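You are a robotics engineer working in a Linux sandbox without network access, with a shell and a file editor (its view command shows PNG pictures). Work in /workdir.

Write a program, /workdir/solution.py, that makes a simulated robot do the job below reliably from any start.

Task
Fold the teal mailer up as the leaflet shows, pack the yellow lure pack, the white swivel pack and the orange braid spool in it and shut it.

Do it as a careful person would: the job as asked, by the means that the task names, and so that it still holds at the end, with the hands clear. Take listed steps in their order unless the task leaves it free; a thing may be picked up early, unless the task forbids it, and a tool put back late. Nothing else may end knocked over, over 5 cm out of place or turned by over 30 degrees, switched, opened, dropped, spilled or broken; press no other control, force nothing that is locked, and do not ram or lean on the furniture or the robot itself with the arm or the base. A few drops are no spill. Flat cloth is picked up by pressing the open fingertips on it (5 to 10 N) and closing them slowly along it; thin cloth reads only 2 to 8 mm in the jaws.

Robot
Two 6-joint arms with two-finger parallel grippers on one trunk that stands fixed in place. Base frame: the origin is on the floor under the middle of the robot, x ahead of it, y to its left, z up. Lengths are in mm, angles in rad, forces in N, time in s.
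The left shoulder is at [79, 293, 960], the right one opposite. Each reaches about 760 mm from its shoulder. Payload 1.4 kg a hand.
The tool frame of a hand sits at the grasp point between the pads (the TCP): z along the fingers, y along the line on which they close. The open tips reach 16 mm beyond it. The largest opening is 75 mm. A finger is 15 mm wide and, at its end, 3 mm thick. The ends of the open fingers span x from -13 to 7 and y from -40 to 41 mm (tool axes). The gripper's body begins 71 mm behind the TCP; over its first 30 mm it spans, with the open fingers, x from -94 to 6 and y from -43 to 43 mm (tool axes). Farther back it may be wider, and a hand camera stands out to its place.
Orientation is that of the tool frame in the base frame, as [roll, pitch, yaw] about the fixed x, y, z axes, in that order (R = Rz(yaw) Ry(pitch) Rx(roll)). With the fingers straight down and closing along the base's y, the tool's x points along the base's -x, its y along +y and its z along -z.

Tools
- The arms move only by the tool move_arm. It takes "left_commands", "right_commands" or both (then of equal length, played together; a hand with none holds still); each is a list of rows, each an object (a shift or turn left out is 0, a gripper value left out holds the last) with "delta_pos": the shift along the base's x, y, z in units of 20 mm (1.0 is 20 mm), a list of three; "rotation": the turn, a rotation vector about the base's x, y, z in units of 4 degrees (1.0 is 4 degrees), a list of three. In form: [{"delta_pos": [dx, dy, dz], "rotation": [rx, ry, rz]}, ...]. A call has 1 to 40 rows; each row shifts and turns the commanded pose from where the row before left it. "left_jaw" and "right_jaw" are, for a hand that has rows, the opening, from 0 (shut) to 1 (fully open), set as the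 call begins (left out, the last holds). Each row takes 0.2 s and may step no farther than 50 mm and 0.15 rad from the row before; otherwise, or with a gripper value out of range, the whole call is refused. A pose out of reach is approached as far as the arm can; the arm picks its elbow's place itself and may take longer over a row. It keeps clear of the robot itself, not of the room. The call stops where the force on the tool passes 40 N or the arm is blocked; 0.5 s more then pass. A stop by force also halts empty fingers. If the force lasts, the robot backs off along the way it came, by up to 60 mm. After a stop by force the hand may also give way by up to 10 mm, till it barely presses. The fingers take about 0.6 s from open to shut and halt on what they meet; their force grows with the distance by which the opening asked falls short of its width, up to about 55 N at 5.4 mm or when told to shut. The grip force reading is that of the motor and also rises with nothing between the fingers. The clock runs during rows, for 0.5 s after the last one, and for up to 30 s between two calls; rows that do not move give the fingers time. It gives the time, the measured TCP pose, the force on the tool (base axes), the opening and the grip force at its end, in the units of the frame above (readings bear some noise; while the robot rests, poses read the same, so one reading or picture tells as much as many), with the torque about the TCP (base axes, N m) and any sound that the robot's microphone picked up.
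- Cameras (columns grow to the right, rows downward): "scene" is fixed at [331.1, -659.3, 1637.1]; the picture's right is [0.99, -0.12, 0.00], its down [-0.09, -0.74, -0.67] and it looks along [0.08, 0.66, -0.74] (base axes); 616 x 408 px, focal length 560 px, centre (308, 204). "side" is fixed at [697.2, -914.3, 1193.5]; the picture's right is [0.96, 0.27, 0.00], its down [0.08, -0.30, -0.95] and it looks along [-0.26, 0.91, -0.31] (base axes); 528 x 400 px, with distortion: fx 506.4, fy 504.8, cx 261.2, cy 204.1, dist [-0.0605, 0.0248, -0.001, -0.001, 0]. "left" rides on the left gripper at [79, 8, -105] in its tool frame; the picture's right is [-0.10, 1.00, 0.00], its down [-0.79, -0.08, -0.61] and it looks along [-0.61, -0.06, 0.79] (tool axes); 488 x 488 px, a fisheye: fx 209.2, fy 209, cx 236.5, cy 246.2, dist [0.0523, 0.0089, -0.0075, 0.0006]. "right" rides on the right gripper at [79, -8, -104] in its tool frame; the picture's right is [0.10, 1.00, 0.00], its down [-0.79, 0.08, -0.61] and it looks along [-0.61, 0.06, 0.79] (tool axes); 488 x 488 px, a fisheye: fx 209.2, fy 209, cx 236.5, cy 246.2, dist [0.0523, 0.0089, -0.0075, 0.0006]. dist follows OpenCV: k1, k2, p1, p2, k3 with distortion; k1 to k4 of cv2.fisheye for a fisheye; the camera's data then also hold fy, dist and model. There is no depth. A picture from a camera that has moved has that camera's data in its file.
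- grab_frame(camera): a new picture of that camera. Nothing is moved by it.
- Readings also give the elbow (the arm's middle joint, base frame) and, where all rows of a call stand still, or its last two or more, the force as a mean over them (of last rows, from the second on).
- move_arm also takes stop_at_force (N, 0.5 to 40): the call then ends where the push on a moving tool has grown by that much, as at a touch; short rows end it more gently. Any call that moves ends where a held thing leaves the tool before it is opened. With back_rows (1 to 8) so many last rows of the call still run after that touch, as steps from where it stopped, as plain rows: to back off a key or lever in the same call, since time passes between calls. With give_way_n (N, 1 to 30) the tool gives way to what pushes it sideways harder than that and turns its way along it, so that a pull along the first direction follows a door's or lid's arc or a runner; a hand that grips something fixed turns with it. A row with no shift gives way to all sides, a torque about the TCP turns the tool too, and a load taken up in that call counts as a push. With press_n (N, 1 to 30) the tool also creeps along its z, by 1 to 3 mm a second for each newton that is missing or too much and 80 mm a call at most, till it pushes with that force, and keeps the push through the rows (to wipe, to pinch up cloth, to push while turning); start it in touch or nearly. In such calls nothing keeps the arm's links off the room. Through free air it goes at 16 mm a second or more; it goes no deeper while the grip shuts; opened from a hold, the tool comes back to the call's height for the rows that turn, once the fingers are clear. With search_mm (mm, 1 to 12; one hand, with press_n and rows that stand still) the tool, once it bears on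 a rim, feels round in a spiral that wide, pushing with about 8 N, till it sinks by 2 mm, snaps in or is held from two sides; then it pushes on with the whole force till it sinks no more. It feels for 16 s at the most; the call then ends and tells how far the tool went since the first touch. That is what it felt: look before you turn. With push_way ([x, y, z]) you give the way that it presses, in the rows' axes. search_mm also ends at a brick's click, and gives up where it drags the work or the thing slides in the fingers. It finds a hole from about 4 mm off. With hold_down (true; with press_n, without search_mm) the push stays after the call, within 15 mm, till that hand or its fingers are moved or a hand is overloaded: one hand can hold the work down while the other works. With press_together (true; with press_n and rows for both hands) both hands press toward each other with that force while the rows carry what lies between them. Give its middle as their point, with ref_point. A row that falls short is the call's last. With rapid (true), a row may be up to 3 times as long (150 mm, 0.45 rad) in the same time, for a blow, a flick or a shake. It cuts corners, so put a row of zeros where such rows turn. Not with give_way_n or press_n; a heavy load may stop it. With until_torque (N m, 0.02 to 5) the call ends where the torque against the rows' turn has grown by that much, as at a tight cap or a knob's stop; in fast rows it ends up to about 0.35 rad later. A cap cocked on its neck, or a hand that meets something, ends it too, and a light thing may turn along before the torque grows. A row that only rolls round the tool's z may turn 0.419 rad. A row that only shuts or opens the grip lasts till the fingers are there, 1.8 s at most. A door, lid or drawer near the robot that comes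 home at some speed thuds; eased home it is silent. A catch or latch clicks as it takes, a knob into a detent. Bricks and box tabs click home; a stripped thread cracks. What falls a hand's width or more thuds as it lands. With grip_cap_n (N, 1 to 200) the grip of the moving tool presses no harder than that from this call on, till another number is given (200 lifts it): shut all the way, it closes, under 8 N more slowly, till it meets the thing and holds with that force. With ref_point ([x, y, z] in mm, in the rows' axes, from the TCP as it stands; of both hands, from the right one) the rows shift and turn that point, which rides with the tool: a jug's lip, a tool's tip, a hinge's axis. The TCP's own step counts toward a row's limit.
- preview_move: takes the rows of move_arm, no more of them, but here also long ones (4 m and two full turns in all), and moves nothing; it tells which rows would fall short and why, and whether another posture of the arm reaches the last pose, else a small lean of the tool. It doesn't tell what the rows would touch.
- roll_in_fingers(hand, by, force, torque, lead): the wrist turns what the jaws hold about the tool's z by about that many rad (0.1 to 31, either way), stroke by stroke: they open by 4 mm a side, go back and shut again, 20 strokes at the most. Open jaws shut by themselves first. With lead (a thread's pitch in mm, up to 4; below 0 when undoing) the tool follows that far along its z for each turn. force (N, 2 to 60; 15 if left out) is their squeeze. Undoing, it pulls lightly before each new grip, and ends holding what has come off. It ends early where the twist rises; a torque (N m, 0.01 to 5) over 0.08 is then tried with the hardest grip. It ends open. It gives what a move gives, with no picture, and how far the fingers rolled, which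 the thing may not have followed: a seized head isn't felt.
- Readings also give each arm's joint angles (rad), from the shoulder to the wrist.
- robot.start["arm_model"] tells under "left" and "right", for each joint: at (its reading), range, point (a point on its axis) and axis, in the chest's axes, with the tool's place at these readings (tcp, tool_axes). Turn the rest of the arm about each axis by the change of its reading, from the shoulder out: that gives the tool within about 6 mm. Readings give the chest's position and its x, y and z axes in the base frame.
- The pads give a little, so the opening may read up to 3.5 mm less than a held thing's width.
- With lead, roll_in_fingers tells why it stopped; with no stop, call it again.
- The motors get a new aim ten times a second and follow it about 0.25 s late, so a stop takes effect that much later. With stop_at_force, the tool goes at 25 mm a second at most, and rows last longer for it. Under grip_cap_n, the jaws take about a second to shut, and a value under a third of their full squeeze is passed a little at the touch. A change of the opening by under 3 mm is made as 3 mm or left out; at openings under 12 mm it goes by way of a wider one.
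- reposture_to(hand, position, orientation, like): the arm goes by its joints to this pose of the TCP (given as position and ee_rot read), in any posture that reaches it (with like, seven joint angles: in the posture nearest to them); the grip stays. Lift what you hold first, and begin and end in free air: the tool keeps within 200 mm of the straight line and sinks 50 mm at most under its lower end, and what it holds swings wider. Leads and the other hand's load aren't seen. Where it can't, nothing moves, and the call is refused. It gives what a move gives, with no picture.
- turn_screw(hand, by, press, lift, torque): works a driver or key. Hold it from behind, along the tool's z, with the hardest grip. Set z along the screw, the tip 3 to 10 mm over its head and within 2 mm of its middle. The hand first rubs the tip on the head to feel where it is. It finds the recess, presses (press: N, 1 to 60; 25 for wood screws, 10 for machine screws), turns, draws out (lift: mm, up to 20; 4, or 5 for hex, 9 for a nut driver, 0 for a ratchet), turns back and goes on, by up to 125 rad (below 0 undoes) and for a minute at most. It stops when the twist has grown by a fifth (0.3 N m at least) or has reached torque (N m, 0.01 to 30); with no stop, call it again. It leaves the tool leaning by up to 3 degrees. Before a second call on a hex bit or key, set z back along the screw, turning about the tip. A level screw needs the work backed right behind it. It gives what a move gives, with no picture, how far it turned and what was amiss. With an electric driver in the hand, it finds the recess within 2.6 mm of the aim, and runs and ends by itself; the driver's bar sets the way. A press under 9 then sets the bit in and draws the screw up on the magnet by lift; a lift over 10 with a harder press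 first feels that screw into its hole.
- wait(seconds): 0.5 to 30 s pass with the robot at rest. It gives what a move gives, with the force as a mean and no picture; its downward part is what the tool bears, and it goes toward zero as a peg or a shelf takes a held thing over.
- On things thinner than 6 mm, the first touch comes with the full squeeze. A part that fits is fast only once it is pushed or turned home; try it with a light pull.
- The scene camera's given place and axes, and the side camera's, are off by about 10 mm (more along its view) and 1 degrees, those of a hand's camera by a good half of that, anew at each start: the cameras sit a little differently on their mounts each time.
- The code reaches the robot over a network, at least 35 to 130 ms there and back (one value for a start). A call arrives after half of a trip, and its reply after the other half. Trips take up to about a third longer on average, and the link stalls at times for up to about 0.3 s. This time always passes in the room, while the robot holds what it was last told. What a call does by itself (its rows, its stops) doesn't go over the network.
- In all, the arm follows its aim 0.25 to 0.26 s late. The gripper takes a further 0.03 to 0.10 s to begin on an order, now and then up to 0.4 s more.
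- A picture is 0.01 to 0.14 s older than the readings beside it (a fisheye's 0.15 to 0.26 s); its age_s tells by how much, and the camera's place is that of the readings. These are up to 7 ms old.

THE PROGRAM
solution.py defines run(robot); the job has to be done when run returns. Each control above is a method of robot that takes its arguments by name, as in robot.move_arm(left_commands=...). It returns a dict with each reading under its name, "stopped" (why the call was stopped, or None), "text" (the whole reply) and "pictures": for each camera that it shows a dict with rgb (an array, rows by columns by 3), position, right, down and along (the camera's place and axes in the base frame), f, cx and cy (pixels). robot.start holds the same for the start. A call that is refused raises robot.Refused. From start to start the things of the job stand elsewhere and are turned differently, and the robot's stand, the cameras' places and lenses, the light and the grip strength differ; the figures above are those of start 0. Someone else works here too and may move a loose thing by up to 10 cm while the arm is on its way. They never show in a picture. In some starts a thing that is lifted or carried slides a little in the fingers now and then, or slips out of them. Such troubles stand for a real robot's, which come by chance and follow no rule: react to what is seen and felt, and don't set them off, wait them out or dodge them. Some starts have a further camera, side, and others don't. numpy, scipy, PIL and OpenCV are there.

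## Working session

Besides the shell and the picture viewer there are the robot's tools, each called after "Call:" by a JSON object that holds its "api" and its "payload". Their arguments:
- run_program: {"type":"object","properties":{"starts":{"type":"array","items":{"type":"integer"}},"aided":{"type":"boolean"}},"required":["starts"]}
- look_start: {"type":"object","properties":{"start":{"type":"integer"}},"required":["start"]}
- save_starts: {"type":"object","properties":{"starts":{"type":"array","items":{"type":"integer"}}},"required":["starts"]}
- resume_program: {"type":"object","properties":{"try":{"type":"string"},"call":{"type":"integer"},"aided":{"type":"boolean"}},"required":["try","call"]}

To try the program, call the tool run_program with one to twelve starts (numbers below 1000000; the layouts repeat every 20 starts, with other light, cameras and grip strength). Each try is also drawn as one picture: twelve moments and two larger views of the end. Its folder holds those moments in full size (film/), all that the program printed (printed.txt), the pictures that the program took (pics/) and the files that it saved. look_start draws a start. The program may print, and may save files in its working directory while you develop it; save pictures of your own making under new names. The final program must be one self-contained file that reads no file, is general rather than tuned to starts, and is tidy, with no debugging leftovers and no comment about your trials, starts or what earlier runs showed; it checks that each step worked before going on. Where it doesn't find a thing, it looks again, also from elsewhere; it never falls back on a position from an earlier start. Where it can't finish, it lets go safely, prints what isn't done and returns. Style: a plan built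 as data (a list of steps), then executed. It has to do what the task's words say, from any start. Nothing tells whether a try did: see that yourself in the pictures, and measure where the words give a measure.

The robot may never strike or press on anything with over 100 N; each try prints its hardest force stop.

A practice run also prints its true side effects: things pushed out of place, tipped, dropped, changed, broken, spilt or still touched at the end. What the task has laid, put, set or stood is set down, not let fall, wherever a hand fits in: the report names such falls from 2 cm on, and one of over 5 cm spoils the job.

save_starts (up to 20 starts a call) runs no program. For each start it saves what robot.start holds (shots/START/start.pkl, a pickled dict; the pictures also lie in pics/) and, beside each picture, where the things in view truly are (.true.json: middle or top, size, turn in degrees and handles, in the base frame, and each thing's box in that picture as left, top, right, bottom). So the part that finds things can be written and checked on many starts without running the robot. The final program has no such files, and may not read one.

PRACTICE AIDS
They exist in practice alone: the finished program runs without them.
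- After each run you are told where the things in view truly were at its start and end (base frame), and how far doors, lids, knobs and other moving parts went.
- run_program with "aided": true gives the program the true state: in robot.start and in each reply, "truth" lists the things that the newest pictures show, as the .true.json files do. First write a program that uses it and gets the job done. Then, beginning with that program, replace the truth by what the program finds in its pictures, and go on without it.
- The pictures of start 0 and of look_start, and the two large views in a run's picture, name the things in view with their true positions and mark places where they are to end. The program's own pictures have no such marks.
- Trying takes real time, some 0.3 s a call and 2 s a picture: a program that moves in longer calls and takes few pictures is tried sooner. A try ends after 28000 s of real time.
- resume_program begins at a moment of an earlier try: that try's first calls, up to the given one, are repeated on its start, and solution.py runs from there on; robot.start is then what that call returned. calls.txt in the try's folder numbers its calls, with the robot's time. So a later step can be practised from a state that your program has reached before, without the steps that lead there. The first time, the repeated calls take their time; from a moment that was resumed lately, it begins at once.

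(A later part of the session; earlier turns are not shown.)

```bash
cd /workdir; cat src/a_geom.py src/b_arm.py
```

```text
import cv2
import numpy as np
from scipy.ndimage import map_coordinates
from scipy.optimize import least_squares
from scipy.spatial.transform import Rotation
from scipy.stats import qmc

HANDS = ("left", "right")
X, Y, Z = np.eye(3)


class Trouble(Exception):
    """A step that did not work and cannot be mended."""


# ---------------------------------------------------------------- geometry

def unit(v):
    v = np.asarray(v, float)
    return v / np.linalg.norm(v)


def skew(v):
    return np.array([[0, -v[2], v[1]], [v[2], 0, -v[0]], [-v[1], v[0], 0]], float)


def rotation(vector):
    angle = np.linalg.norm(vector)
    if angle < 1e-12:
        return np.eye(3)
    k = skew(vector) / angle
    return np.eye(3) + np.sin(angle) * k + (1 - np.cos(angle)) * k @ k


def turn(axis, degrees):
    return rotation(np.asarray(axis, float) * np.radians(degrees))


def rotvec(matrix):
    return Rotation.from_matrix(matrix).as_rotvec()


def pose(axes=None, place=(0, 0, 0)):
    t = np.eye(4)
    if axes is not None:
        t[:3, :3] = axes
    t[:3, 3] = place
    return t


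def small_pose(six):
    return pose(rotation(six[3:]), six[:3])


def inverse(t):
    return pose(t[:3, :3].T, -t[:3, :3].T @ t[:3, 3])


def apply(t, points):
    return np.asarray(points, float) @ t[:3, :3].T + t[:3, 3]


def about(point, axes):
    """The motion that turns by these axes about a point."""
    point = np.asarray(point, float)
    return pose(axes, point - axes @ point)


def gap(a, b):
    """Shift and turn from pose a to pose b, in the base's axes."""
    return np.r_[b[:3, 3] - a[:3, 3], rotvec(b[:3, :3] @ a[:3, :3].T)]


def between(a, b, share):
    step = gap(a, b) * share
    return pose(rotation(step[3:]) @ a[:3, :3], a[:3, 3] + step[:3])


def aim(along, camera_side):
    """Tool axes with the fingers along one way and the camera toward another."""
    z = unit(along)
    x = unit(np.asarray(camera_side, float) - z * np.dot(camera_side, z))
    return np.c_[x, np.cross(z, x), z]


def heading(degrees):
    return turn(Z, degrees)[:, 0]


def yaw_of(t):
    return np.degrees(np.arctan2(t[1, 0], t[0, 0]))


def wrap(degrees):
    return (degrees + 180) % 360 - 180


# ---------------------------------------------------------------- pictures

class View:
    """A picture with its lens and the place that it was taken from."""

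    def __init__(self, name, data):
        self.name = name
        self.rgb = np.asarray(data["rgb"])
        self.focal = np.array([data["f"], data.get("fy", data["f"])])
        self.centre = np.array([data["cx"], data["cy"]]) - 0.5
        self.model = data.get("model")
        self.dist = np.asarray(data.get("dist", np.zeros(5)), float)
        u, _, v = np.linalg.svd(np.c_[data["right"], data["down"], data["along"]])
        self.given = pose(u @ v, data["position"])
        self.pose = self.given
        self.hands = {}
        colour = self.rgb.astype(np.float32)
        red, green, blue = cv2.split(colour)
        self.tealness = (green + blue - 2 * red) / (red + green + blue + 30)
        self.teal_level = green + blue - red

    def pixels(self, points):
        """Pixels of points given in the camera's own frame."""
        x, y, z = np.moveaxis(np.asarray(points, float), -1, 0)
        k = self.dist
        if self.model == "fisheye":
            r = np.hypot(x, y) + 1e-9
            t = np.minimum(np.arctan2(r, z), 1.75)
            s = t * (1 + t**2 * (k[0] + t**2 * (k[1] + t**2 * (k[2] + t**2 * k[3])))) / r
            x, y = x * s, y * s
        else:
            z = np.maximum(z, 1e-3)
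            x, y = x / z, y / z
            r2 = np.minimum(x * x + y * y, 1.5)
            g = 1 + r2 * (k[0] + r2 * (k[1] + r2 * k[4]))
            x, y = (x * g + 2 * k[2] * x * y + k[3] * (r2 + 2 * x * x),
                    y * g + k[2] * (r2 + 2 * y * y) + 2 * k[3] * x * y)
        return np.stack([x, y], -1) * self.focal + self.centre

    def project(self, points, camera=None):
        return self.pixels(apply(inverse(self.pose if camera is None else camera), points))

    def inside(self, px, margin=3):
        h, w = self.rgb.shape[:2]
        ok = (px >= margin).all(-1) & (px[..., 0] < w - 1 - margin) & (px[..., 1] < h - 1 - margin)
        if self.model == "fisheye":
            ok &= np.linalg.norm(px - self.centre, axis=-1) < 1.16 * self.focal[0] - margin
        return ok

    def from_above(self, image, low, high, height, cell):
        """The image laid onto a level plane, and where that plane is in view."""
        xs, ys = (np.arange(a, b, cell) for a, b in zip(low, high))
        grid = np.dstack([*np.meshgrid(xs, ys), np.full((len(ys), len(xs)), height)])
        px = self.project(grid).astype(np.float32)
        return cv2.remap(image, px[..., 0], px[..., 1], cv2.INTER_LINEAR), self.inside(px)


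def sample(image, px):
    return map_coordinates(image, [px[..., 1], px[..., 0]], order=1, mode="nearest")
from a_geom import *
# ---------------------------------------------------------------- arms

JOINTS = [0, 1, 3, 4, 5, 6]
TIP = np.array([0.0, 0.0, 15.3])        # middle of the fingers' end, tool frame
OPENING = 75.0
STIFFNESS = np.array([80, 80, 80, 10, 10, 10.0])        # N m / rad
FRICTION = np.array([6, 2, 12, 11, 13, 13.5]) * 1e-3    # rad that a joint trails its aim
FRICTION_PER_LOAD = np.array([0, 2.0, 0, 0, 0, 0]) * 1e-3
SAG = np.array([0, 0.7, 0.7, 3.7, 1.7, 0]) * 1e-3       # rad / N m, beyond the motors
HANG = np.array([0, 0, 0, 2.9, 2.0, 0]) * 1e-3          # rad of play that the load takes up
SLACK = np.array([2.7, 1.1, 0.2, 0.4, 1.5, 1.2]) * 1e-3  # rad of play that motion takes up
LINK_MASSES = (1.5, 1.0, 0.45, 0.4, 0.7)


class Arm:
    """Kinematics of one arm: as its motors read, and as it truly stands."""

    def __init__(self, name, start):
        model = start["arm_model"][name]
        chest = np.array(start["chest position"])
        self.name = name
        self.home = np.array(model["at"])[JOINTS]
        self.limits = np.array(model["range"])[JOINTS]
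        self.points = np.array(model["point"])[JOINTS] + chest
        self.axes = np.array([unit(model["axis"][j]) for j in JOINTS])
        self.skews = [skew(a) for a in self.axes]
        u, _, v = np.linalg.svd(np.array(model["tool_axes"]).T)
        self.tool = pose(u @ v, model["tcp"] + chest)
        self.lens = inverse(self.tool) @ View(name, start["pictures"][name]).given
        self.offsets = np.zeros(6)
        self.mount = np.eye(4)
        self.stand = np.eye(4)
        self.read(start)
        self.wanted = self.q.copy()
        self.lean = np.zeros(6)
        self.trim = np.zeros(6)
        self.bend = np.zeros(6)
        self.commanded = self.chain(self.home)[0]

    def read(self, reply):
        self.q = np.array(reply[self.name + "_joint angles"])[JOINTS]
        self.width = reply[self.name + "_gripper_width"]
        self.force = np.array(reply[self.name + "_ft_force"])
        read = Rotation.from_euler("xyz", reply[self.name + "_ee_rot"]).as_matrix()
        self.reading = pose(read, reply[self.name + "_position"])

    def chain(self, q):
        """The tool's pose and the joints' points and axes at these angles."""
        r, t = np.eye(3), np.zeros(3)
        points, axes = np.empty((6, 3)), np.empty((6, 3))
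        for j, (k, angle) in enumerate(zip(self.skews, q - self.home)):
            points[j], axes[j] = r @ self.points[j] + t, r @ self.axes[j]
            r = r @ (np.eye(3) + np.sin(angle) * k + (1 - np.cos(angle)) * k @ k)
            t = points[j] - r @ self.points[j]
        return pose(r, t) @ self.tool, points, axes

    def load(self, q):
        """Torque of the arm's own weight on each joint."""
        tool, p, axes = self.chain(q)
        centres = [(p[1] + p[2]) / 2, (p[2] + p[3]) / 2, (p[3] + p[4]) / 2, p[5],
                   apply(tool, [-44, 0, -95])]
        torque, moment, mass = np.zeros(6), np.zeros(3), 0.0
        for j in range(5, 0, -1):
            moment = moment + LINK_MASSES[j - 1] * centres[j - 1]
            mass += LINK_MASSES[j - 1]
            lever = (moment - mass * p[j]) * 9.81e-3
            torque[j] = axes[j, 1] * lever[0] - axes[j, 0] * lever[1]
        return torque

    def droop(self, q, lean=0.0):
        load = self.load(q)
        return SAG * load + HANG * np.tanh(load / 0.1) - SLACK * lean

    def tip(self, q=None):
        """True pose of the fingers' end."""
        angles = self.q + self.droop(self.q, self.lean) - self.bend if q is None else q + self.droop(q)
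        return self.stand @ self.chain(angles + self.offsets)[0] @ pose(place=TIP)

    def camera(self, tip):
        return tip @ pose(place=-TIP) @ self.lens @ self.mount

    def jacobian(self, q):
        tool, points, axes = self.chain(q)
        tip = tool @ pose(place=TIP)
        return tip, np.vstack([np.cross(axes, tip[:3, 3] - points).T, axes.T])

    def solve(self, target, seed=None, margin=0.05):
        """Motor angles that truly put the fingers' end at the target, or None."""
        scale = np.array([200, 200, 200, 1, 1, 1.0])
        low, high = (self.limits + self.offsets[:, None] + [margin, -margin]).T
        low[2] = max(low[2], 0.4)
        q = (self.wanted if seed is None else seed) + self.offsets
        target = inverse(self.stand) @ target
        for _ in range(40):
            tip, jac = self.jacobian(q)
            error, jac = gap(tip, target) / scale, jac / scale[:, None]
            if np.abs(error).max() < 2e-4:
                return q - self.offsets - self.droop(q - self.offsets)
            step = jac.T @ np.linalg.solve(jac @ jac.T + 1e-4 * np.eye(6), error)
            q, before = np.clip(q + step * min(1, 0.5 / np.abs(step).max()), low, high), q
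            if np.abs(q - before).max() < 1e-5:
                break
        return None

    def seed(self, target):
        """A plain elbow-up posture toward the target."""
        dx, dy = target[:2, 3] - self.points[0, :2]
        bearing = np.arctan2(dy, dx) * self.axes[0, 2]
        return np.array([bearing, 0.7, 1.4, 0.9, 1.57, 0.0])

    def reach(self, target, margin=0.05):
        for seed in (self.seed(target), self.wanted):
            q = self.solve(target, seed, margin)
            if q is not None:
                return q
        return None

    def order(self, q, push):
        """The pose to command so that the joints come to q and the tip pushes so."""
        self.lean = np.clip(self.lean + (q - self.wanted) / 1.5e-3, -1, 1)
        self.wanted = q
        drag = FRICTION + FRICTION_PER_LOAD * np.abs(self.load(q))
        torque = self.jacobian(q)[1][:3].T @ push / 1e3
        self.bend = SAG * torque
        aim_at = q + drag * self.lean + self.trim + torque / STIFFNESS + self.bend
        return self.chain(np.clip(aim_at, *(self.limits + [0.01, -0.01]).T))[0]


class Rig:
    """Both arms and the cameras, in terms of where the fingers' ends truly are."""

    def __init__(self, robot):
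        self.robot = robot
        self.arms = {h: Arm(h, robot.start) for h in HANDS}
        self.push = {h: np.zeros(3) for h in HANDS}
        self.fixed = {name: np.eye(4) for name in robot.start["pictures"] if name not in HANDS}

    def update(self, reply):
        for arm in self.arms.values():
            arm.read(reply)

    def look(self, name):
        view = View(name, self.robot.grab_frame(camera=name)["pictures"][name])
        view.hands = {h: (arm.tip(), arm.width) for h, arm in self.arms.items()}
        if name in HANDS:
            arm = self.arms[name]
            view.pose = arm.camera(arm.tip())
            view.joints = arm.q + arm.droop(arm.q, arm.lean)
        else:
            view.pose = self.fixed[name] @ view.given
        return view

    def play(self, paths, jaws=None, **options):
        """Send one row for each joint waypoint; False if the call ended early."""
        count = max(len(p) for p in paths.values())
        steps = {h: [] for h in paths}
        for i in range(count):
            goals = {h: self.arms[h].order(p[min(i, len(p) - 1)], self.push[h])
                     for h, p in paths.items()}
            gaps = {h: gap(self.arms[h].commanded, goals[h]) for h in paths}
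            parts = max(int(max(np.linalg.norm(g[:3]) / 48, np.linalg.norm(g[3:]) / 0.145)) + 1
                        for g in gaps.values())
            for h in paths:
                steps[h] += [gaps[h] / parts] * parts
                self.arms[h].commanded = goals[h]
        total = len(next(iter(steps.values())))
        for first in range(0, total, 40):
            call = dict(options)
            for h in paths:
                call[h + "_commands"] = [
                    {"delta_pos": (s[:3] / 20).tolist(), "rotation": (s[3:] / np.radians(4)).tolist()}
                    for s in steps[h][first:first + 40]]
            for h, width in (jaws or {}).items():
                call[h + "_jaw"] = float(np.clip(width / OPENING, 0, 1))
            reply = self.robot.move_arm(**call)
            self.update(reply)
            if reply["stopped"] or "out of reach" in reply["text"]:
                self.resync(paths, reply)
                return False
        return True

    def resync(self, hands, reply):
        print("The arm was stopped:", reply["stopped"] or [x for x in reply["text"].split("\n") if "out of reach" in x])
        for h in hands:
            arm = self.arms[h]
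            arm.commanded, arm.wanted = arm.reading, arm.q.copy()
            arm.lean, arm.bend, self.push[h] = np.zeros(6), np.zeros(6), np.zeros(3)

    def line(self, hand, targets, step=8.0, swing=0.06):
        """Joint waypoints along straight lines through the targets."""
        arm = self.arms[hand]
        q, path = arm.wanted, []
        here = arm.tip(q)
        for target in targets:
            g = gap(here, target)
            count = int(max(np.linalg.norm(g[:3]) / step, np.linalg.norm(g[3:]) / swing)) + 1
            for i in range(1, count + 1):
                q = arm.solve(between(here, target, i / count), q, 0.02)
                if q is None:
                    raise Trouble(f"the {hand} hand cannot reach {target[:3, 3].round()}")
                path.append(q)
            here = target
        return path

    def slide(self, hand, *targets, step=8.0, swing=0.06, jaw=None, **options):
        jaws = None if jaw is None else {hand: jaw}
        return self.play({hand: self.line(hand, targets, step, swing)}, jaws, **options)

    def swing(self, hand, q, step=35.0):
        """Joint waypoints on a straight line in joint space."""
        arm = self.arms[hand]
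        far = np.linalg.norm(gap(arm.tip(arm.wanted), arm.tip(q))[:3])
        count = int(max(far / step, np.linalg.norm(q - arm.wanted) / 0.12)) + 2
        return list(np.linspace(arm.wanted, q, count + 1)[1:])

    def travel(self, goals, jaws=None):
        """Move through free air, by the joints."""
        paths = {}
        for h, goal in goals.items():
            q = self.arms[h].reach(goal)
            if q is None:
                raise Trouble(f"the {h} hand cannot reach {goal[:3, 3].round()}")
            paths[h] = self.swing(h, q)
        return self.play(paths, jaws)

    def hold(self, *hands, rows=1, jaws=None, **options):
        return self.play({h: [self.arms[h].wanted] * rows for h in hands}, jaws, **options)

    def miss(self, hand):
        """How far the fingers' end is from where it is wanted."""
        arm = self.arms[hand]
        return gap(arm.tip(arm.wanted + arm.bend), arm.tip(arm.q))[:3]

    def settle(self, hand, within=0.8, tries=5):
        """In free air, nudge the joints until they stand where they are wanted."""
        arm = self.arms[hand]
        for _ in range(tries):
            error = arm.wanted - arm.q
            if np.linalg.norm(self.miss(hand)) < within and np.abs(error).max() < 0.01:
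                break
            lever = np.linalg.norm(arm.jacobian(arm.q)[1][:3], axis=0)
            off = np.abs(error) * lever > within / 2
            behind = off & (error * arm.lean > 0.5 * np.abs(error))
            arm.trim = np.clip(arm.trim + np.where(behind, error, 0), -0.012, 0.012)
            past = off & ~behind
            arm.trim = np.where(past, 0.5 * arm.trim, arm.trim)
            arm.lean = np.where(past, 0.85 * np.sign(error), arm.lean)
            self.hold(hand)
        return self.miss(hand)

    def insist(self, hand, way, most, within=0.7, tries=8):
        """Push harder along a way, up to a force, until the fingers' end is as far as wanted."""
        arm = self.arms[hand]
        levers = arm.jacobian(arm.q)[1][:3].T @ way
        stiffness = 1e3 / (levers**2 / STIFFNESS).sum()
        for _ in range(tries):
            short, spare = -self.miss(hand) @ way, most - self.push[hand] @ way
            if short < within or spare < 0.05:
                break
            self.push[hand] = self.push[hand] + way * min(stiffness * short + 0.15, spare)
            self.hold(hand)
        return -self.miss(hand) @ way
```

```bash
cd /workdir; cat src/e_fold.py dev/devlib.py
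```

```text
from d_calib import *
def save(*a,**k):
    import devlib; devlib.save(*a,**k)
# ---------------------------------------------------------------- moves on the card


def finger(place, azimuth, elevation, camera):
    """Fingers' end at a place, the hand lying toward the azimuth at that elevation."""
    e = np.radians(elevation)
    return pose(aim(-np.cos(e) * heading(azimuth) - np.sin(e) * Z, camera), place)


def above(target, height):
    return pose(place=height * Z) @ target


def behind(target, distance):
    return target @ pose(place=-distance * Z)


def crease_frame(outward, distance, along=0.0):
    """Frame on a crease of the flat blank: x toward the flap, y along the crease."""
    return pose(turn(Z, outward)) @ pose(place=(distance, along, 0))


def on_flap(angle, radius, off):
    """A point off the outer face of a flap that stands at this angle, in its crease's frame."""
    return turn(-Y, angle) @ [radius, 0, -off]


def press(rig, hand, target, force):
    """Set the shut fingers down at the target and bear on it."""
    rig.slide(hand, above(target, 5), step=15)
    rig.slide(hand, target)
    rig.push[hand] = -force * Z
    rig.hold(hand, rows=2)


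def let_up(rig, hand, height):
    arm = rig.arms[hand]
    rig.push[hand] = np.zeros(3)
    rig.slide(hand, above(arm.tip(arm.wanted), height), step=12)


def start_flap(rig, hand, crease, length, angle, force, grip, camera, slant=0):
    """Give a flat flap its first bend: one finger stands behind the crease, the other
    squeezes the flap's edge and tips it up."""
    arm = rig.arms[hand]
    axes = turn(np.cross(Z, camera), slant) @ aim(-Z, camera)

    def straddle(tilt, width):
        lean = turn(-Y, tilt)
        foot = np.array([length + 4 - OPENING, 0, CARD / 2])
        return crease @ pose(lean @ axes, foot + lean @ [width / 2, 0, 5.5 * np.sin(np.radians(slant))])

    rig.travel({hand: above(straddle(-2.3, OPENING), 40)}, {hand: OPENING})
    rig.slide(hand, above(straddle(-2.3, OPENING), 8))
    rig.settle(hand)
    rig.slide(hand, straddle(-2.3, OPENING))
    rig.push[hand] = -force * Z
    rig.hold(hand)
    rig.hold(hand, rows=14, jaws={hand: 0}, grip_cap_n=grip)
    for tilt in [0, 3, 6, *range(10, angle + 1, 5)]:
        rig.slide(hand, straddle(tilt, arm.width))

        if arm.width < length - 10:
            break
    else:
        rig.update(rig.robot.wait(seconds=10))
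    rig.log('held')
    rig.hold(hand, rows=2, jaws={hand: OPENING}, grip_cap_n=200)
    let_up(rig, hand, 45)


def scoop(rig, hand, start, end):
    """Slide the shut fingers along the table, under a flap's raised edge."""
    press(rig, hand, start, 2.0)
    rig.push[hand] = rig.push[hand] + 1.2 * unit(gap(start, end)[:3])
    rig.slide(hand, end, step=5)


def arc(*marks, step=12):
    """(angle, radius, elevation) marks, with more filled in between them."""
    path = [marks[0]]
    for a, b in zip(marks, marks[1:]):
        path += list(np.linspace(a, b, int(abs(b[0] - a[0]) / step) + 2)[1:])
    return path


def sweep(rig, hand, crease, path, camera, azimuth=0, force=0.0, most=0.0):
    """Push a flap round its crease along (angle, radius, hand's elevation) marks, with
    just the force that it takes; returns that force."""
    for angle, radius, elevation in path:
        way = crease[:3, :3] @ turn(-Y, angle) @ Z
        rig.push[hand] = way * force
        if not rig.slide(hand, crease @ finger(on_flap(angle, radius, 3.5), azimuth, elevation, camera), step=6):
            raise Trouble("a hand was stopped in a fold")
        short = rig.insist(hand, way, most, within=2.0, tries=3)
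        force = max(rig.push[hand] @ way + 0.2 * min(short, 0), 0)
        rig.log(round(angle), round(radius), round(force, 1), hands=[hand])
    return force


SIGN = {"left": 1, "right": -1}
OTHER = {"left": "right", "right": "left"}


def station(x, y, yaw=0.0):
    return pose(turn(Z, yaw), (x, y, TABLE + CARD / 2))


def take_hold(rig, hand, box, angles, along=55, lean=28):
    """Pinch the front wall from above, the hand leaning to its own side."""
    side, tilt = SIGN[hand], np.radians(lean)
    axes = aim(np.cos(tilt) * X - side * np.sin(tilt) * Y, side * Y)
    target = box @ panel_poses(angles)["front"] @ pose(axes, (-FRONT - 33, side * along, 0))
    rig.travel({hand: above(target, 70)}, {hand: 30})
    rig.slide(hand, above(target, 32))
    rig.settle(hand, 1.5)
    rig.slide(hand, target)
    rig.hold(hand, rows=3, jaws={hand: 0})
    rig.log('pinch', hands=[hand])


def carry(rig, hand, box, goal):
    """Slide the pinched mailer over the table."""
    arm = rig.arms[hand]
    grip = inverse(box) @ arm.tip(arm.wanted)
    rig.push[hand] = -1.5 * Z
    for k in np.linspace(0, 1, 7)[1:]:
        rig.slide(hand, between(box, goal, k) @ grip, step=10)
        rig.log('carried', hands=[hand])


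def let_go(rig, hand):
    rig.push[hand] = np.zeros(3)
    rig.hold(hand)
    rig.hold(hand, rows=2, jaws={hand: 25})
    let_up(rig, hand, 70)
    rig.travel({hand: PARK[hand]})


def fold_ear(rig, hand, box, angles, wall, goal):
    side, end = SIGN[hand], 1 if wall == "back" else -1
    frame = box @ panel_poses(angles)[wall]
    axes = (box @ finger((0, 0, 0), side * 113, 33, heading(side * 203)))[:3, :3]

    def touch(angle):
        out, _, up = on_flap(angle, 38, 5)
        return pose(axes, apply(frame, (end * (FRONT + 20), side * (EAR + out), up)))

    outside = pose(place=box[:3, :3] @ (0, side * 75, 25))
    rig.travel({hand: outside @ touch(-22)}, {hand: 0})
    rig.slide(hand, touch(-22), step=12)
    for a in (0, 30, 60, 90, 115, goal):
        way = frame[:3, :3] @ turn(side * X, a) @ Z
        rig.push[hand] = way * 1.5
        rig.slide(hand, *[touch(a - k) for k in (15, 0)], step=6)
        if a % 60 == 0: rig.log(a, hands=[hand])
    rig.insist(hand, way, 4)
    rig.update(rig.robot.wait(seconds=10))
    rig.log('held', hands=[hand])
    rig.push[hand] = np.zeros(3)
    rig.slide(hand, touch(110), touch(80), outside @ touch(20))
    rig.log('off', hands=[hand])


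def roll_side(rig, hand, box):
    side = SIGN[hand]
    crease = box @ crease_frame(side * 90, SIDE)

    def at(x, z, lean, slant, width, swing=0):
        """The hand with its inner fingertip at (x, z)."""
        axes = turn(Z, side * swing) @ turn(Y, lean)
        return crease @ pose(axes @ turn(-side * X, slant) @ aim(-Z, side * Y),
                             np.array([x, 0, z]) + axes @ [width / 2, 0, 0])

    def polar(angle, radius, x=0, z=0):
        return x + radius * np.cos(np.radians(angle)), z + radius * np.sin(np.radians(angle))

    rig.travel({hand: at(150, 50, 52, 0, 0, 15)}, {hand: 0})
    holder = OTHER[hand]
    grip = rig.arms[holder].tip(rig.arms[holder].wanted)
    rig.push[holder] = np.zeros(3)
    rig.slide(holder, above(about(grip[:3, 3], turn(side * box[:3, 0], 3.5)) @ grip, 9))
    rig.log('tipped', hands=[holder])
    rig.look(hand)
    scoop(rig, hand, at(135, 0.5, 52, 0, 0, 15), at(106, 0.5, 52, 0, 0, 15))
    rig.log('under', hands=[hand])
    rig.slide(holder, grip)
    rig.push[holder] = -12 * Z
    rig.hold(holder, rows=2)
    rig.log('under', hands=[hand])
    for angle, slant, width, swing in ((15, 0, 0, 15), (35, 5, 0, 10), (55, 12, 0, 5), (70, 18, 30, 0), (85, 22, 60, 0), (100, 25, 60, 0)):
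        rig.push[hand] = crease[:3, :3] @ turn(-Y, angle) @ Z * 1.2
        rig.slide(hand, at(*polar(angle, 101), 53, slant, width, swing), step=6, jaw=width)
        rig.log(angle, hands=[hand])
    rig.look(hand)
    save(rig, 'flapup')
    for angle, lean, width in ((130, 50, 60), (150, 42, 60), (165, 35, 60), (180, 28, 57), (195, 19, 53), (210, 11, 48), (225, 5, 41), (240, 0, 32), (255, 0, 21)):
        rig.push[hand] = crease[:3, :3] @ turn(-Y, angle) @ Z * (1.5 if angle < 200 else 0)
        rig.slide(hand, at(*polar(angle - 3, 44, -3, 58), lean, 30, width), step=5, jaw=width)
        rig.log(angle, hands=[hand])
        if angle in (180, 225, 255): rig.look(hand)
    rig.slide(hand, at(-8, 14, 0, 30, 10), jaw=10)
    rig.log('10', hands=[hand]); print([l for l in rig.robot.last['text'].split('\n') if 'sound' in l or 'click' in l], rig.robot.last.keys())
    rig.hold(hand, rows=5, jaws={hand: 0})
    rig.log('0', hands=[hand]); print([l for l in rig.robot.last['text'].split('\n') if 'sound' in l or 'click' in l])
    rig.hold(hand, rows=3, jaws={hand: 40})
    rig.log('open', hands=[hand])
    rig.look(hand)
import sys, pickle, os, glob
sys.path.insert(0,'/workdir/src')
from e_fold import *
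np.set_printoptions(precision=1,suppress=True,linewidth=200)
class Spy:
    "counts calls, keeps the last truth"
    def __init__(s,robot,n=0): s._r=robot; s.n=n; s.start=robot.start; s.Refused=robot.Refused; s.truth={}; s.fresh=[]; s._t(robot.start)
    def _t(s,r):
        s.fresh=[t['name'].replace('teal mailer ','') for t in r.get('truth',[])]
        for t in r.get('truth',[]): s.truth[t['name'].replace('teal mailer ','')]=t
    def __getattr__(s,k):
        if k.startswith('_'): raise AttributeError(k)
        def f(**kw):
            s.n+=1; r=getattr(s._r,k)(**kw); s._t(r); s.last=r; return r
        return f
def save(rig,name,**extra):
    rob=rig.robot; rig.robot=None; sv=rig.__dict__.pop('survey_views',None)
    pickle.dump((rig,rob.n,extra),open(f'ck_{name}.pkl','wb')); rig.robot=rob
    print('CHECKPOINT',name,'call',rob.n)
def restore(robot,run,name):
    rig,n,extra=pickle.load(open(glob.glob(f'/workdir/runs/{run:03d}_*/ck_{name}.pkl')[0],'rb'))
    for a in rig.arms.values(): a.__dict__.setdefault('bend',np.zeros(6))
    rig.robot=Spy(robot,n); return rig,extra
SHORT={'front wall':'F','back wall':'B','lid':'lid','tuck flap':'tuck'}
def short(n): return SHORT.get(n) or ''.join(w[0] for w in n.split()).upper()
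def changed(r,n):
    d=r.__dict__.setdefault('shown',{}); v=r.truth[n]['now']
    if abs(v-d.get(n,0))>1.2: d[n]=v; return True
def angles(rig):
    r=rig.robot; m=r.truth.get('teal mailer')
    return f"box {m['centre'][0]:.0f},{m['centre'][1]:.0f},{m['centre'][2]-741:.0f} {m['yaw']+90:.0f} "+(f"t{m['tilt']} " if m.get('tilt') else '')+' '.join(f"{short(n)}={r.truth[n]['now']:.0f}" for n in sorted(r.fresh) if 'now' in r.truth[n] and changed(r,n))
def keep(view,name):
    pickle.dump({k:v for k,v in view.__dict__.items() if k not in('tealness','teal_level')},open(name+'.view','wb'))
def loadview(path):
    d=pickle.load(open(path,'rb')); v=View.__new__(View); v.__dict__.update(d)
    red,green,blue=cv2.split(v.rgb.astype(np.float32)); v.tealness=(green+blue-2*red)/(red+green+blue+30); v.teal_level=green+blue-red
    return v

LONG={'front':'front wall','back':'back wall','lid':'lid','tuck':'tuck flap'}
for _s in HANDS:
    for _a,_b in (('front ear','front ear'),('back ear','back ear'),('outer','outer wall'),('rim','wall top'),('inner','inner wall'),('wing','lid wing')): LONG[f'{_s} {_a}']=f'{_s} {_b}'
def true_box(rig):
    m=rig.robot.truth['teal mailer']; return pose(turn(Z,m['yaw']+90),[*m['centre'][:2],741.5])
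def true_angles(rig): return {k:rig.robot.truth[v]['now'] for k,v in LONG.items() if v in rig.robot.truth}

def _log(rig,*a,hands=None):
    if not getattr(rig,'verbose',True): return
    B=true_box(rig); out=[]
    for h in hands or getattr(rig,'watch',('left',)):
        A=rig.arms[h]; out.append(f"{h[0]} {i3(apply(inverse(B),A.tip()[:3,3]))} m {i3(B[:3,:3].T@rig.miss(h))} w{A.width:.0f} f {i3(B[:3,:3].T@A.force)}")
    print(*a,*out,angles(rig))
Rig.log=_log
def i3(v): return ','.join(str(int(round(x))) for x in v)
import traceback
_play=Rig.play
def _logged(rig,paths,jaws=None,**o):
    st=[f"{f.name}:{f.lineno}" for f in traceback.extract_stack()[:-1] if f.name not in('slide','hold','<module>') and ('workdir' in f.filename or 'solution' in f.filename)]
    if 'teal mailer' in getattr(rig.robot,'truth',{}):
        rec=dict(n=rig.robot.n,where=' '.join(st[-3:]),paths={h:[rig.arms[h].wanted]+list(p) for h,p in paths.items()},q={h:a.q for h,a in rig.arms.items()},
             w={h:(jaws or {}).get(h,a.width) for h,a in rig.arms.items()},B=true_box(rig),A={**getattr(rig,'known',{}),**true_angles(rig)})
        rig.known=rec['A']
        if not os.path.exists('arms.pkl'): pickle.dump(rig.arms,open('arms.pkl','wb'))
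        pickle.dump(rec,open('paths.pkl','ab'))
    return _play(rig,paths,jaws,**o)
Rig.play=_logged
```

```bash
cd /workdir; cat src/c_blank.py src/d_calib.py
```

```text
from b_arm import *
# ---------------------------------------------------------------- the mailer
# Mailer frame: origin in the middle of the floor panel, at the card's mid-plane;
# u toward the lid, v to the left, z up. Outlines are those of the flat blank.

CARD = 2.9
FRONT, SIDE, WALL = 54.0, 93.2, 58.0
EAR, WING, LID = 89.8, 82.0, 104.0


def mirrored(half):
    return half + [(u, -v) for u, v in half[::-1]]


def make_panels():
    """name: (parent, point on the crease, crease axis, outline)"""
    top, lid_end = FRONT + WALL, FRONT + WALL + LID
    panels = {
        "floor": (None, None, None, mirrored([(-FRONT, SIDE), (FRONT, SIDE)])),
        "front": ("floor", (-FRONT, 0), Y, mirrored(
            [(-102, 0.1), (-105, 7.5), (-top, 10.5), (-top, EAR), (-FRONT, EAR)])),
        "back": ("floor", (FRONT, 0), -Y, mirrored([(FRONT, EAR), (top, EAR)])),
        "lid": ("back", (top, 0), -Y, mirrored([(top, WING), (lid_end, WING)])),
        "tuck": ("lid", (lid_end, 0), -Y, mirrored(
            [(lid_end, 77), (252, 77), (263, 72), (267.5, 61)])),
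    }
    ear = [(57, EAR), (57.5, 137), (60, 140), (94.5, 140), (108, 116), (109.5, EAR)]
    sides = {
        "front ear": ("front", EAR, [(-u, v) for u, v in ear]),
        "back ear": ("back", EAR, ear),
        "outer": ("floor", SIDE, [(-55.3, SIDE), (-55.3, 151.3), (55.3, 151.3), (55.3, SIDE)]),
        "rim": ("outer", 151.3, [(-51, 151.3), (-50.8, 158), (50.8, 158), (51, 151.3)]),
        "inner": ("rim", 158, [(-50.8, 158), (-48.7, 214.5), (48.7, 214.5), (50.8, 158)]),
        "wing": ("lid", WING, [(114, WING), (115, 90), (119, 99), (126, 108), (134, 116),
                               (145, 123.5), (158, 130.7), (192, 130.7), (208.7, WING)]),
    }
    for side, sign in (("left", 1), ("right", -1)):
        for name, (parent, v, outline) in sides.items():
            parent = f"{side} {parent}" if parent in sides else parent
            panels[f"{side} {name}"] = (parent, (0, sign * v), sign * X,
                                        [(a, sign * b) for a, b in outline])
    return panels


PANELS = make_panels()
SLOTS = [[(a * 17, b * 84.5), (a * 40, b * 84.5), (a * 40, b * 89.3), (a * 17, b * 89.3)]
         for a in (1, -1) for b in (1, -1)]


def panel_poses(angles):
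    """Where each panel lies in the mailer's frame, given the creases' angles in degrees."""
    poses = {}
    for name, (parent, point, axis, _) in PANELS.items():
        poses[name] = np.eye(4) if parent is None else poses[parent] @ about(
            (*point, 0), turn(axis, angles.get(name, 0.0)))
    return poses


def blank_mask(cell, size, yaw=0.0):
    """The flat blank as a square image about its origin."""
    mask = np.zeros((size, size), np.uint8)
    for *_, outline in PANELS.values():
        corners = np.array(outline) @ turn(Z, yaw)[:2, :2].T / cell + size // 2
        cv2.fillPoly(mask, [np.round(corners * 16).astype(np.int32)], 1, shift=4)
    return mask


def blank_edges():
    """Points along the flat blank's outline and their outward normals."""
    mask = blank_mask(0.5, 1200)
    points, normals = [], []
    for *_, outline in PANELS.values():
        corners = np.array(outline, float)
        for a, b in zip(corners, np.roll(corners, -1, 0)):
            length = np.linalg.norm(b - a)
            along = (b - a) / length
            for p in a + np.arange(3, length - 2, 4)[:, None] * along:
                for n in (along[::-1] * [1, -1], along[::-1] * [-1, 1]):
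                    col, row = np.round((p + np.arange(2, 10)[:, None] * n) / 0.5 + 600).astype(int).T
                    on_tab = abs(p[1]) > 210 and 17 < abs(p[0]) < 41
                    if not mask[row, col].any() and not on_tab:
                        points.append([*p, CARD / 2])
                        normals.append([*n, 0])
    return np.array(points), np.array(normals)


BLANK_POINTS, BLANK_NORMALS = blank_edges()
TABLE = 740.0                           # nominal height of the table top
TABLE_AREA = (100, -350), (800, 600)


def find_blank(view):
    """Rough pose of the flat blank and the share of it that was seen."""
    cell, size = 5.0, 113
    low, high = np.subtract(TABLE_AREA[0], 280), np.add(TABLE_AREA[1], 280)
    teal, seen = view.from_above(view.tealness, low, high, TABLE + CARD, cell)
    votes = np.where(teal > 0.22, 1.0, np.where(teal < -0.12, -1.0, 0.0)).astype(np.float32) * seen
    best = (0.0, None)
    for yaw in range(-180, 180, 4):
        mask = blank_mask(cell, size, yaw)
        kernel = 2.0 * mask - cv2.dilate(mask, np.ones((7, 7), np.uint8))
        scores = cv2.matchTemplate(votes, kernel.astype(np.float32), cv2.TM_CCORR)
        _, score, _, at = cv2.minMaxLoc(scores)
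        if score / mask.sum() > best[0]:
            place = low + (np.array(at) + size // 2) * cell
            best = score / mask.sum(), pose(turn(Z, yaw), [*place, TABLE + CARD / 2])
    return best[1], best[0]


def edge_normals(view, camera, points, outward):
    """Pixels of outline points, and the outline's outward direction there."""
    px = view.project(points, camera)
    along = view.project(points + np.cross(Z, outward), camera) - px
    normal = along[:, ::-1] * [1, -1] / (np.linalg.norm(along, axis=1, keepdims=True) + 1e-9)
    sign = np.sign(((view.project(points + outward, camera) - px) * normal).sum(1))
    return px, normal * sign[:, None]


def fit_blank(view, camera, reaches=(24, 12, 6, 3, 2)):
    """The camera's pose in the flat blank's frame, from the outline; None if it is not found."""
    for reach in reaches:
        px, normal = edge_normals(view, camera, BLANK_POINTS, BLANK_NORMALS)
        shifts = np.arange(-reach, reach + 0.01, 0.25 if reach < 5 else 1.0)
        line = px[:, None] + normal[:, None] * shifts[:, None]
        out = normal[:, None]
        rise = sample(view.teal_level, line - out) - sample(view.teal_level, line + out)
        rise *= (sample(view.tealness, line - 2 * out) > 0.15) & view.inside(line)
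        rise *= sample(view.tealness, line + 2.5 * out) < -0.08
        ok = rise.max(1) > 25
        if ok.sum() < 90:
            return None
        peak = np.maximum(rise[ok] - 0.7 * rise[ok].max(1, keepdims=True), 0)
        peak *= np.abs(shifts - shifts[rise[ok].argmax(1)][:, None]) < 2
        found = px[ok] + normal[ok] * ((peak * shifts).sum(1) / peak.sum(1))[:, None]

        def misses(x):
            moved = view.project(BLANK_POINTS[ok], camera @ small_pose(x))
            return ((moved - found) * normal[ok]).sum(1)

        fit = least_squares(misses, np.zeros(6), loss="cauchy", f_scale=max(0.4, reach / 6),
                            x_scale=[1, 1, 1, 0.01, 0.01, 0.01])
        camera = camera @ small_pose(fit.x)
    good = np.abs(fit.fun) < 0.8
    return camera if good.sum() > 90 and good.mean() > 0.75 else None


def finger_tips(views):
    """Pixels of the two open fingertips, from pictures with changing backgrounds."""
    stack = np.array([v.rgb for v in views], np.float32)
    colour = stack.max(-1) - stack.min(-1)
    ground = np.sort(colour + 0.5 * stack.mean(-1), axis=0)[len(views) // 2:].mean(0)
    tips = []
    for guess in views[0].project(apply(views[0].hands[views[0].name][0], TIP_MARKS)):
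        x0, y0 = np.round(guess).astype(int) - [22, 22]
        patch = cv2.resize(ground[y0:y0 + 56, x0:x0 + 45], None, fx=4, fy=4, interpolation=cv2.INTER_CUBIC)
        dark = patch < (np.percentile(patch, 3) + np.percentile(patch, 60)) / 2
        count, labels, stats, _ = cv2.connectedComponentsWithStats(dark.astype(np.uint8))
        rows, cols = np.nonzero(labels == 1 + stats[1:, cv2.CC_STAT_AREA].argmax())
        end = rows < rows.min() + 12
        tips.append((np.array([cols[end].mean(), rows[end].mean()]) - 1.5) / 4 + [x0, y0])
    return np.array(tips)


TIP_MARKS = np.array([[6.5, -38.5, -3.6], [6.5, 38.5, -3.6]])
from c_blank import *
# ---------------------------------------------------------------- calibration

PARK = {"left": pose(aim(-Z, -X), (290, 430, 930)), "right": pose(aim(-Z, -X), (290, -330, 930))}
OVERVIEWS = [pose(aim(-Z, -X), p) for p in ((390, 150, 900), (350, 0, 900), (350, 300, 900))]
SURVEY_PICTURES = 16
# How far joint zeros, the camera's mount and the arm's stand are apt to be off.
ARM_SPREAD = np.array([0.01] * 3 + [0.03, 0.03, 0.08] + [7] * 3 + [0.008] * 3 + [4] * 3 + [0.01] * 3)
POSE_NOISE = np.array([0.5] * 3 + [0.0018] * 3)
HAND_CORNERS = np.array([[0, 40, 0], [0, -40, 0], [-110, 60, -80], [-110, -60, -80], [95, 0, -120]])


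def survey_postures(arm, blank, view):
    """Postures over the blank that see it well and together pin down every unknown."""
    low, high = np.array([[-50, -130, 80, -50, -45, -100], [130, 150, 130, 15, 45, 100]], float)
    if arm.name == "right":
        low[1], high[1] = -200, 40
    found = []
    for *shift, outward, sideways, roll in low + (high - low) * qmc.Halton(6, scramble=False).random(300):
        place = blank[:3, 3] + shift
        dx, dy = place[:2] - arm.points[0, :2]
        target = pose(turn(Z, np.degrees(np.arctan2(dy, dx))) @ turn(Y, outward) @ turn(X, sideways)
                      @ turn(Z, roll) @ aim(-Z, -X), place)
        px = view.project(apply(blank, BLANK_POINTS), arm.camera(target))
        corners = apply(target, HAND_CORNERS)
        if ((view.inside(px) & (px[:, 1] < 270)).mean() < 0.6 or corners[:, 2].min() < TABLE + 55
                or corners[:, 0].min() < 210 or corners[:, 0].max() > 610):
            continue
        q = arm.solve(target, arm.seed(target), 0.15)
        if q is not None and q[2] < 2.2:
            tip, jac = arm.jacobian(q)
            rigid = np.block([[np.eye(3), -skew(tip[:3, 3] - arm.points[0])], [np.zeros((3, 3)), np.eye(3)]])
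            rows = np.hstack([jac, np.kron(np.eye(2), tip[:3, :3]), rigid]) * ARM_SPREAD / POSE_NOISE[:, None]
            found.append((q, rows.T @ rows))
    known, chosen = np.eye(len(ARM_SPREAD)), []
    for _ in range(min(SURVEY_PICTURES, len(found))):
        q, gain = found.pop(int(np.argmax([np.linalg.slogdet(known + g)[1] for _, g in found])))
        known += gain
        chosen.append(q)
    tour = [arm.wanted]
    while chosen:
        tour.append(chosen.pop(int(np.argmin([np.linalg.norm(q - tour[-1]) for q in chosen]))))
    return tour[1:]


def survey(rig, hand, blank):
    """Pictures of the flat blank from postures that exercise every joint."""
    arm, views = rig.arms[hand], []
    for q in survey_postures(arm, blank, rig.look(hand)):
        path = rig.swing(hand, q)
        if min(apply(arm.tip(w), HAND_CORNERS)[:, 2].min() for w in path) > TABLE + 45:
            if rig.play({hand: path + [q] * 2}, {hand: OPENING}):
                views.append(rig.look(hand))
    rig.travel({hand: PARK[hand]})
    return views


def sight_blank(view):
    rough, share = find_blank(view)
    return fit_blank(view, inverse(rough) @ view.pose) if share > 0.3 else None


def solve_calibration(rig, views, blank):
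    """Learn the arms' unknowns; returns the blank's pose and each picture's miss in mm."""
    sights = {h: [(v, sight_blank(v)) for v in views[h]] for h in HANDS}
    sights = {h: [(v.joints, camera) for v, camera in s if camera is not None] for h, s in sights.items()}
    if min(len(s) for s in sights.values()) < 8:
        return blank, None
    tips = {h: finger_tips(views[h]) for h in HANDS}

    def pose_misses(hand, x, frame):
        arm = rig.arms[hand]
        arm.offsets, arm.mount = x[:6], small_pose(x[6:12])
        arm.stand = pose(place=x[12:15]) @ about(arm.points[0], rotation(x[15:]))
        back = inverse(arm.camera(np.eye(4)))
        return np.array([gap(arm.stand @ arm.chain(q + arm.offsets)[0] @ pose(place=TIP), frame @ camera @ back)
                         for q, camera in sights[hand]])

    def unpack(x):
        frame = pose(place=[x[36], x[37], 0]) @ blank @ pose(turn(Z, x[38]))
        return frame, {h: pose_misses(h, x[18 * i:18 * i + 18], frame) for i, h in enumerate(HANDS)}

    def misses(scaled):
        found = unpack(scaled * spread)[1]
        parts = [scaled]
        for h, arm in rig.arms.items():
            parts.append((found[h] / POSE_NOISE * weights[h][:, None]).ravel())
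            parts.append((views[h][0].project(TIP_MARKS, arm.camera(np.eye(4))) - tips[h]).ravel() / 0.3)
        return np.concatenate(parts)

    spread = np.r_[ARM_SPREAD, ARM_SPREAD, 50, 50, 10]
    scaled = np.zeros(len(spread))
    weights = {h: np.ones(len(sights[h])) for h in HANDS}
    for _ in range(6):
        now = misses(scaled)
        slopes = np.array([(misses(scaled + 1e-4 * e) - now) / 1e-4 for e in np.eye(len(scaled))])
        scaled = scaled - np.linalg.lstsq(slopes.T, now, rcond=None)[0]
        frame, found = unpack(scaled * spread)
        weights = {h: 1 / np.sqrt(1 + ((f / POSE_NOISE) ** 2).mean(1) / 6) for h, f in found.items()}
    return frame, {h: np.linalg.norm(f[:, :3], axis=1) for h, f in found.items()}


def calibrate(rig):
    """Find the blank and use it as a target to learn how arms and cameras truly stand."""
    rig.travel({"right": PARK["right"]}, {"right": OPENING})
    for overview in OVERVIEWS * 2:
        rig.travel({"left": overview}, {"left": OPENING})
        blank, share = find_blank(rig.look("left"))
        if share < 0.5:
            continue
        views = {h: survey(rig, h, blank) for h in HANDS}
        blank, errors = solve_calibration(rig, views, blank)
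        print(blank[:3, 3].round(1), round(yaw_of(blank), 2), errors and {h: (len(e), e.mean().round(2), e.max().round(2)) for h, e in errors.items()})
        rig.survey_views = views
        if errors and all(np.sort(e)[-2] < 2.0 for e in errors.values()):
            for name in rig.fixed:
                view = rig.look(name)
                camera = sight_blank(view)
                if camera is not None:
                    rig.fixed[name] = blank @ camera @ inverse(view.given)
            return blank
    raise Trouble("the flat mailer was not found")
```

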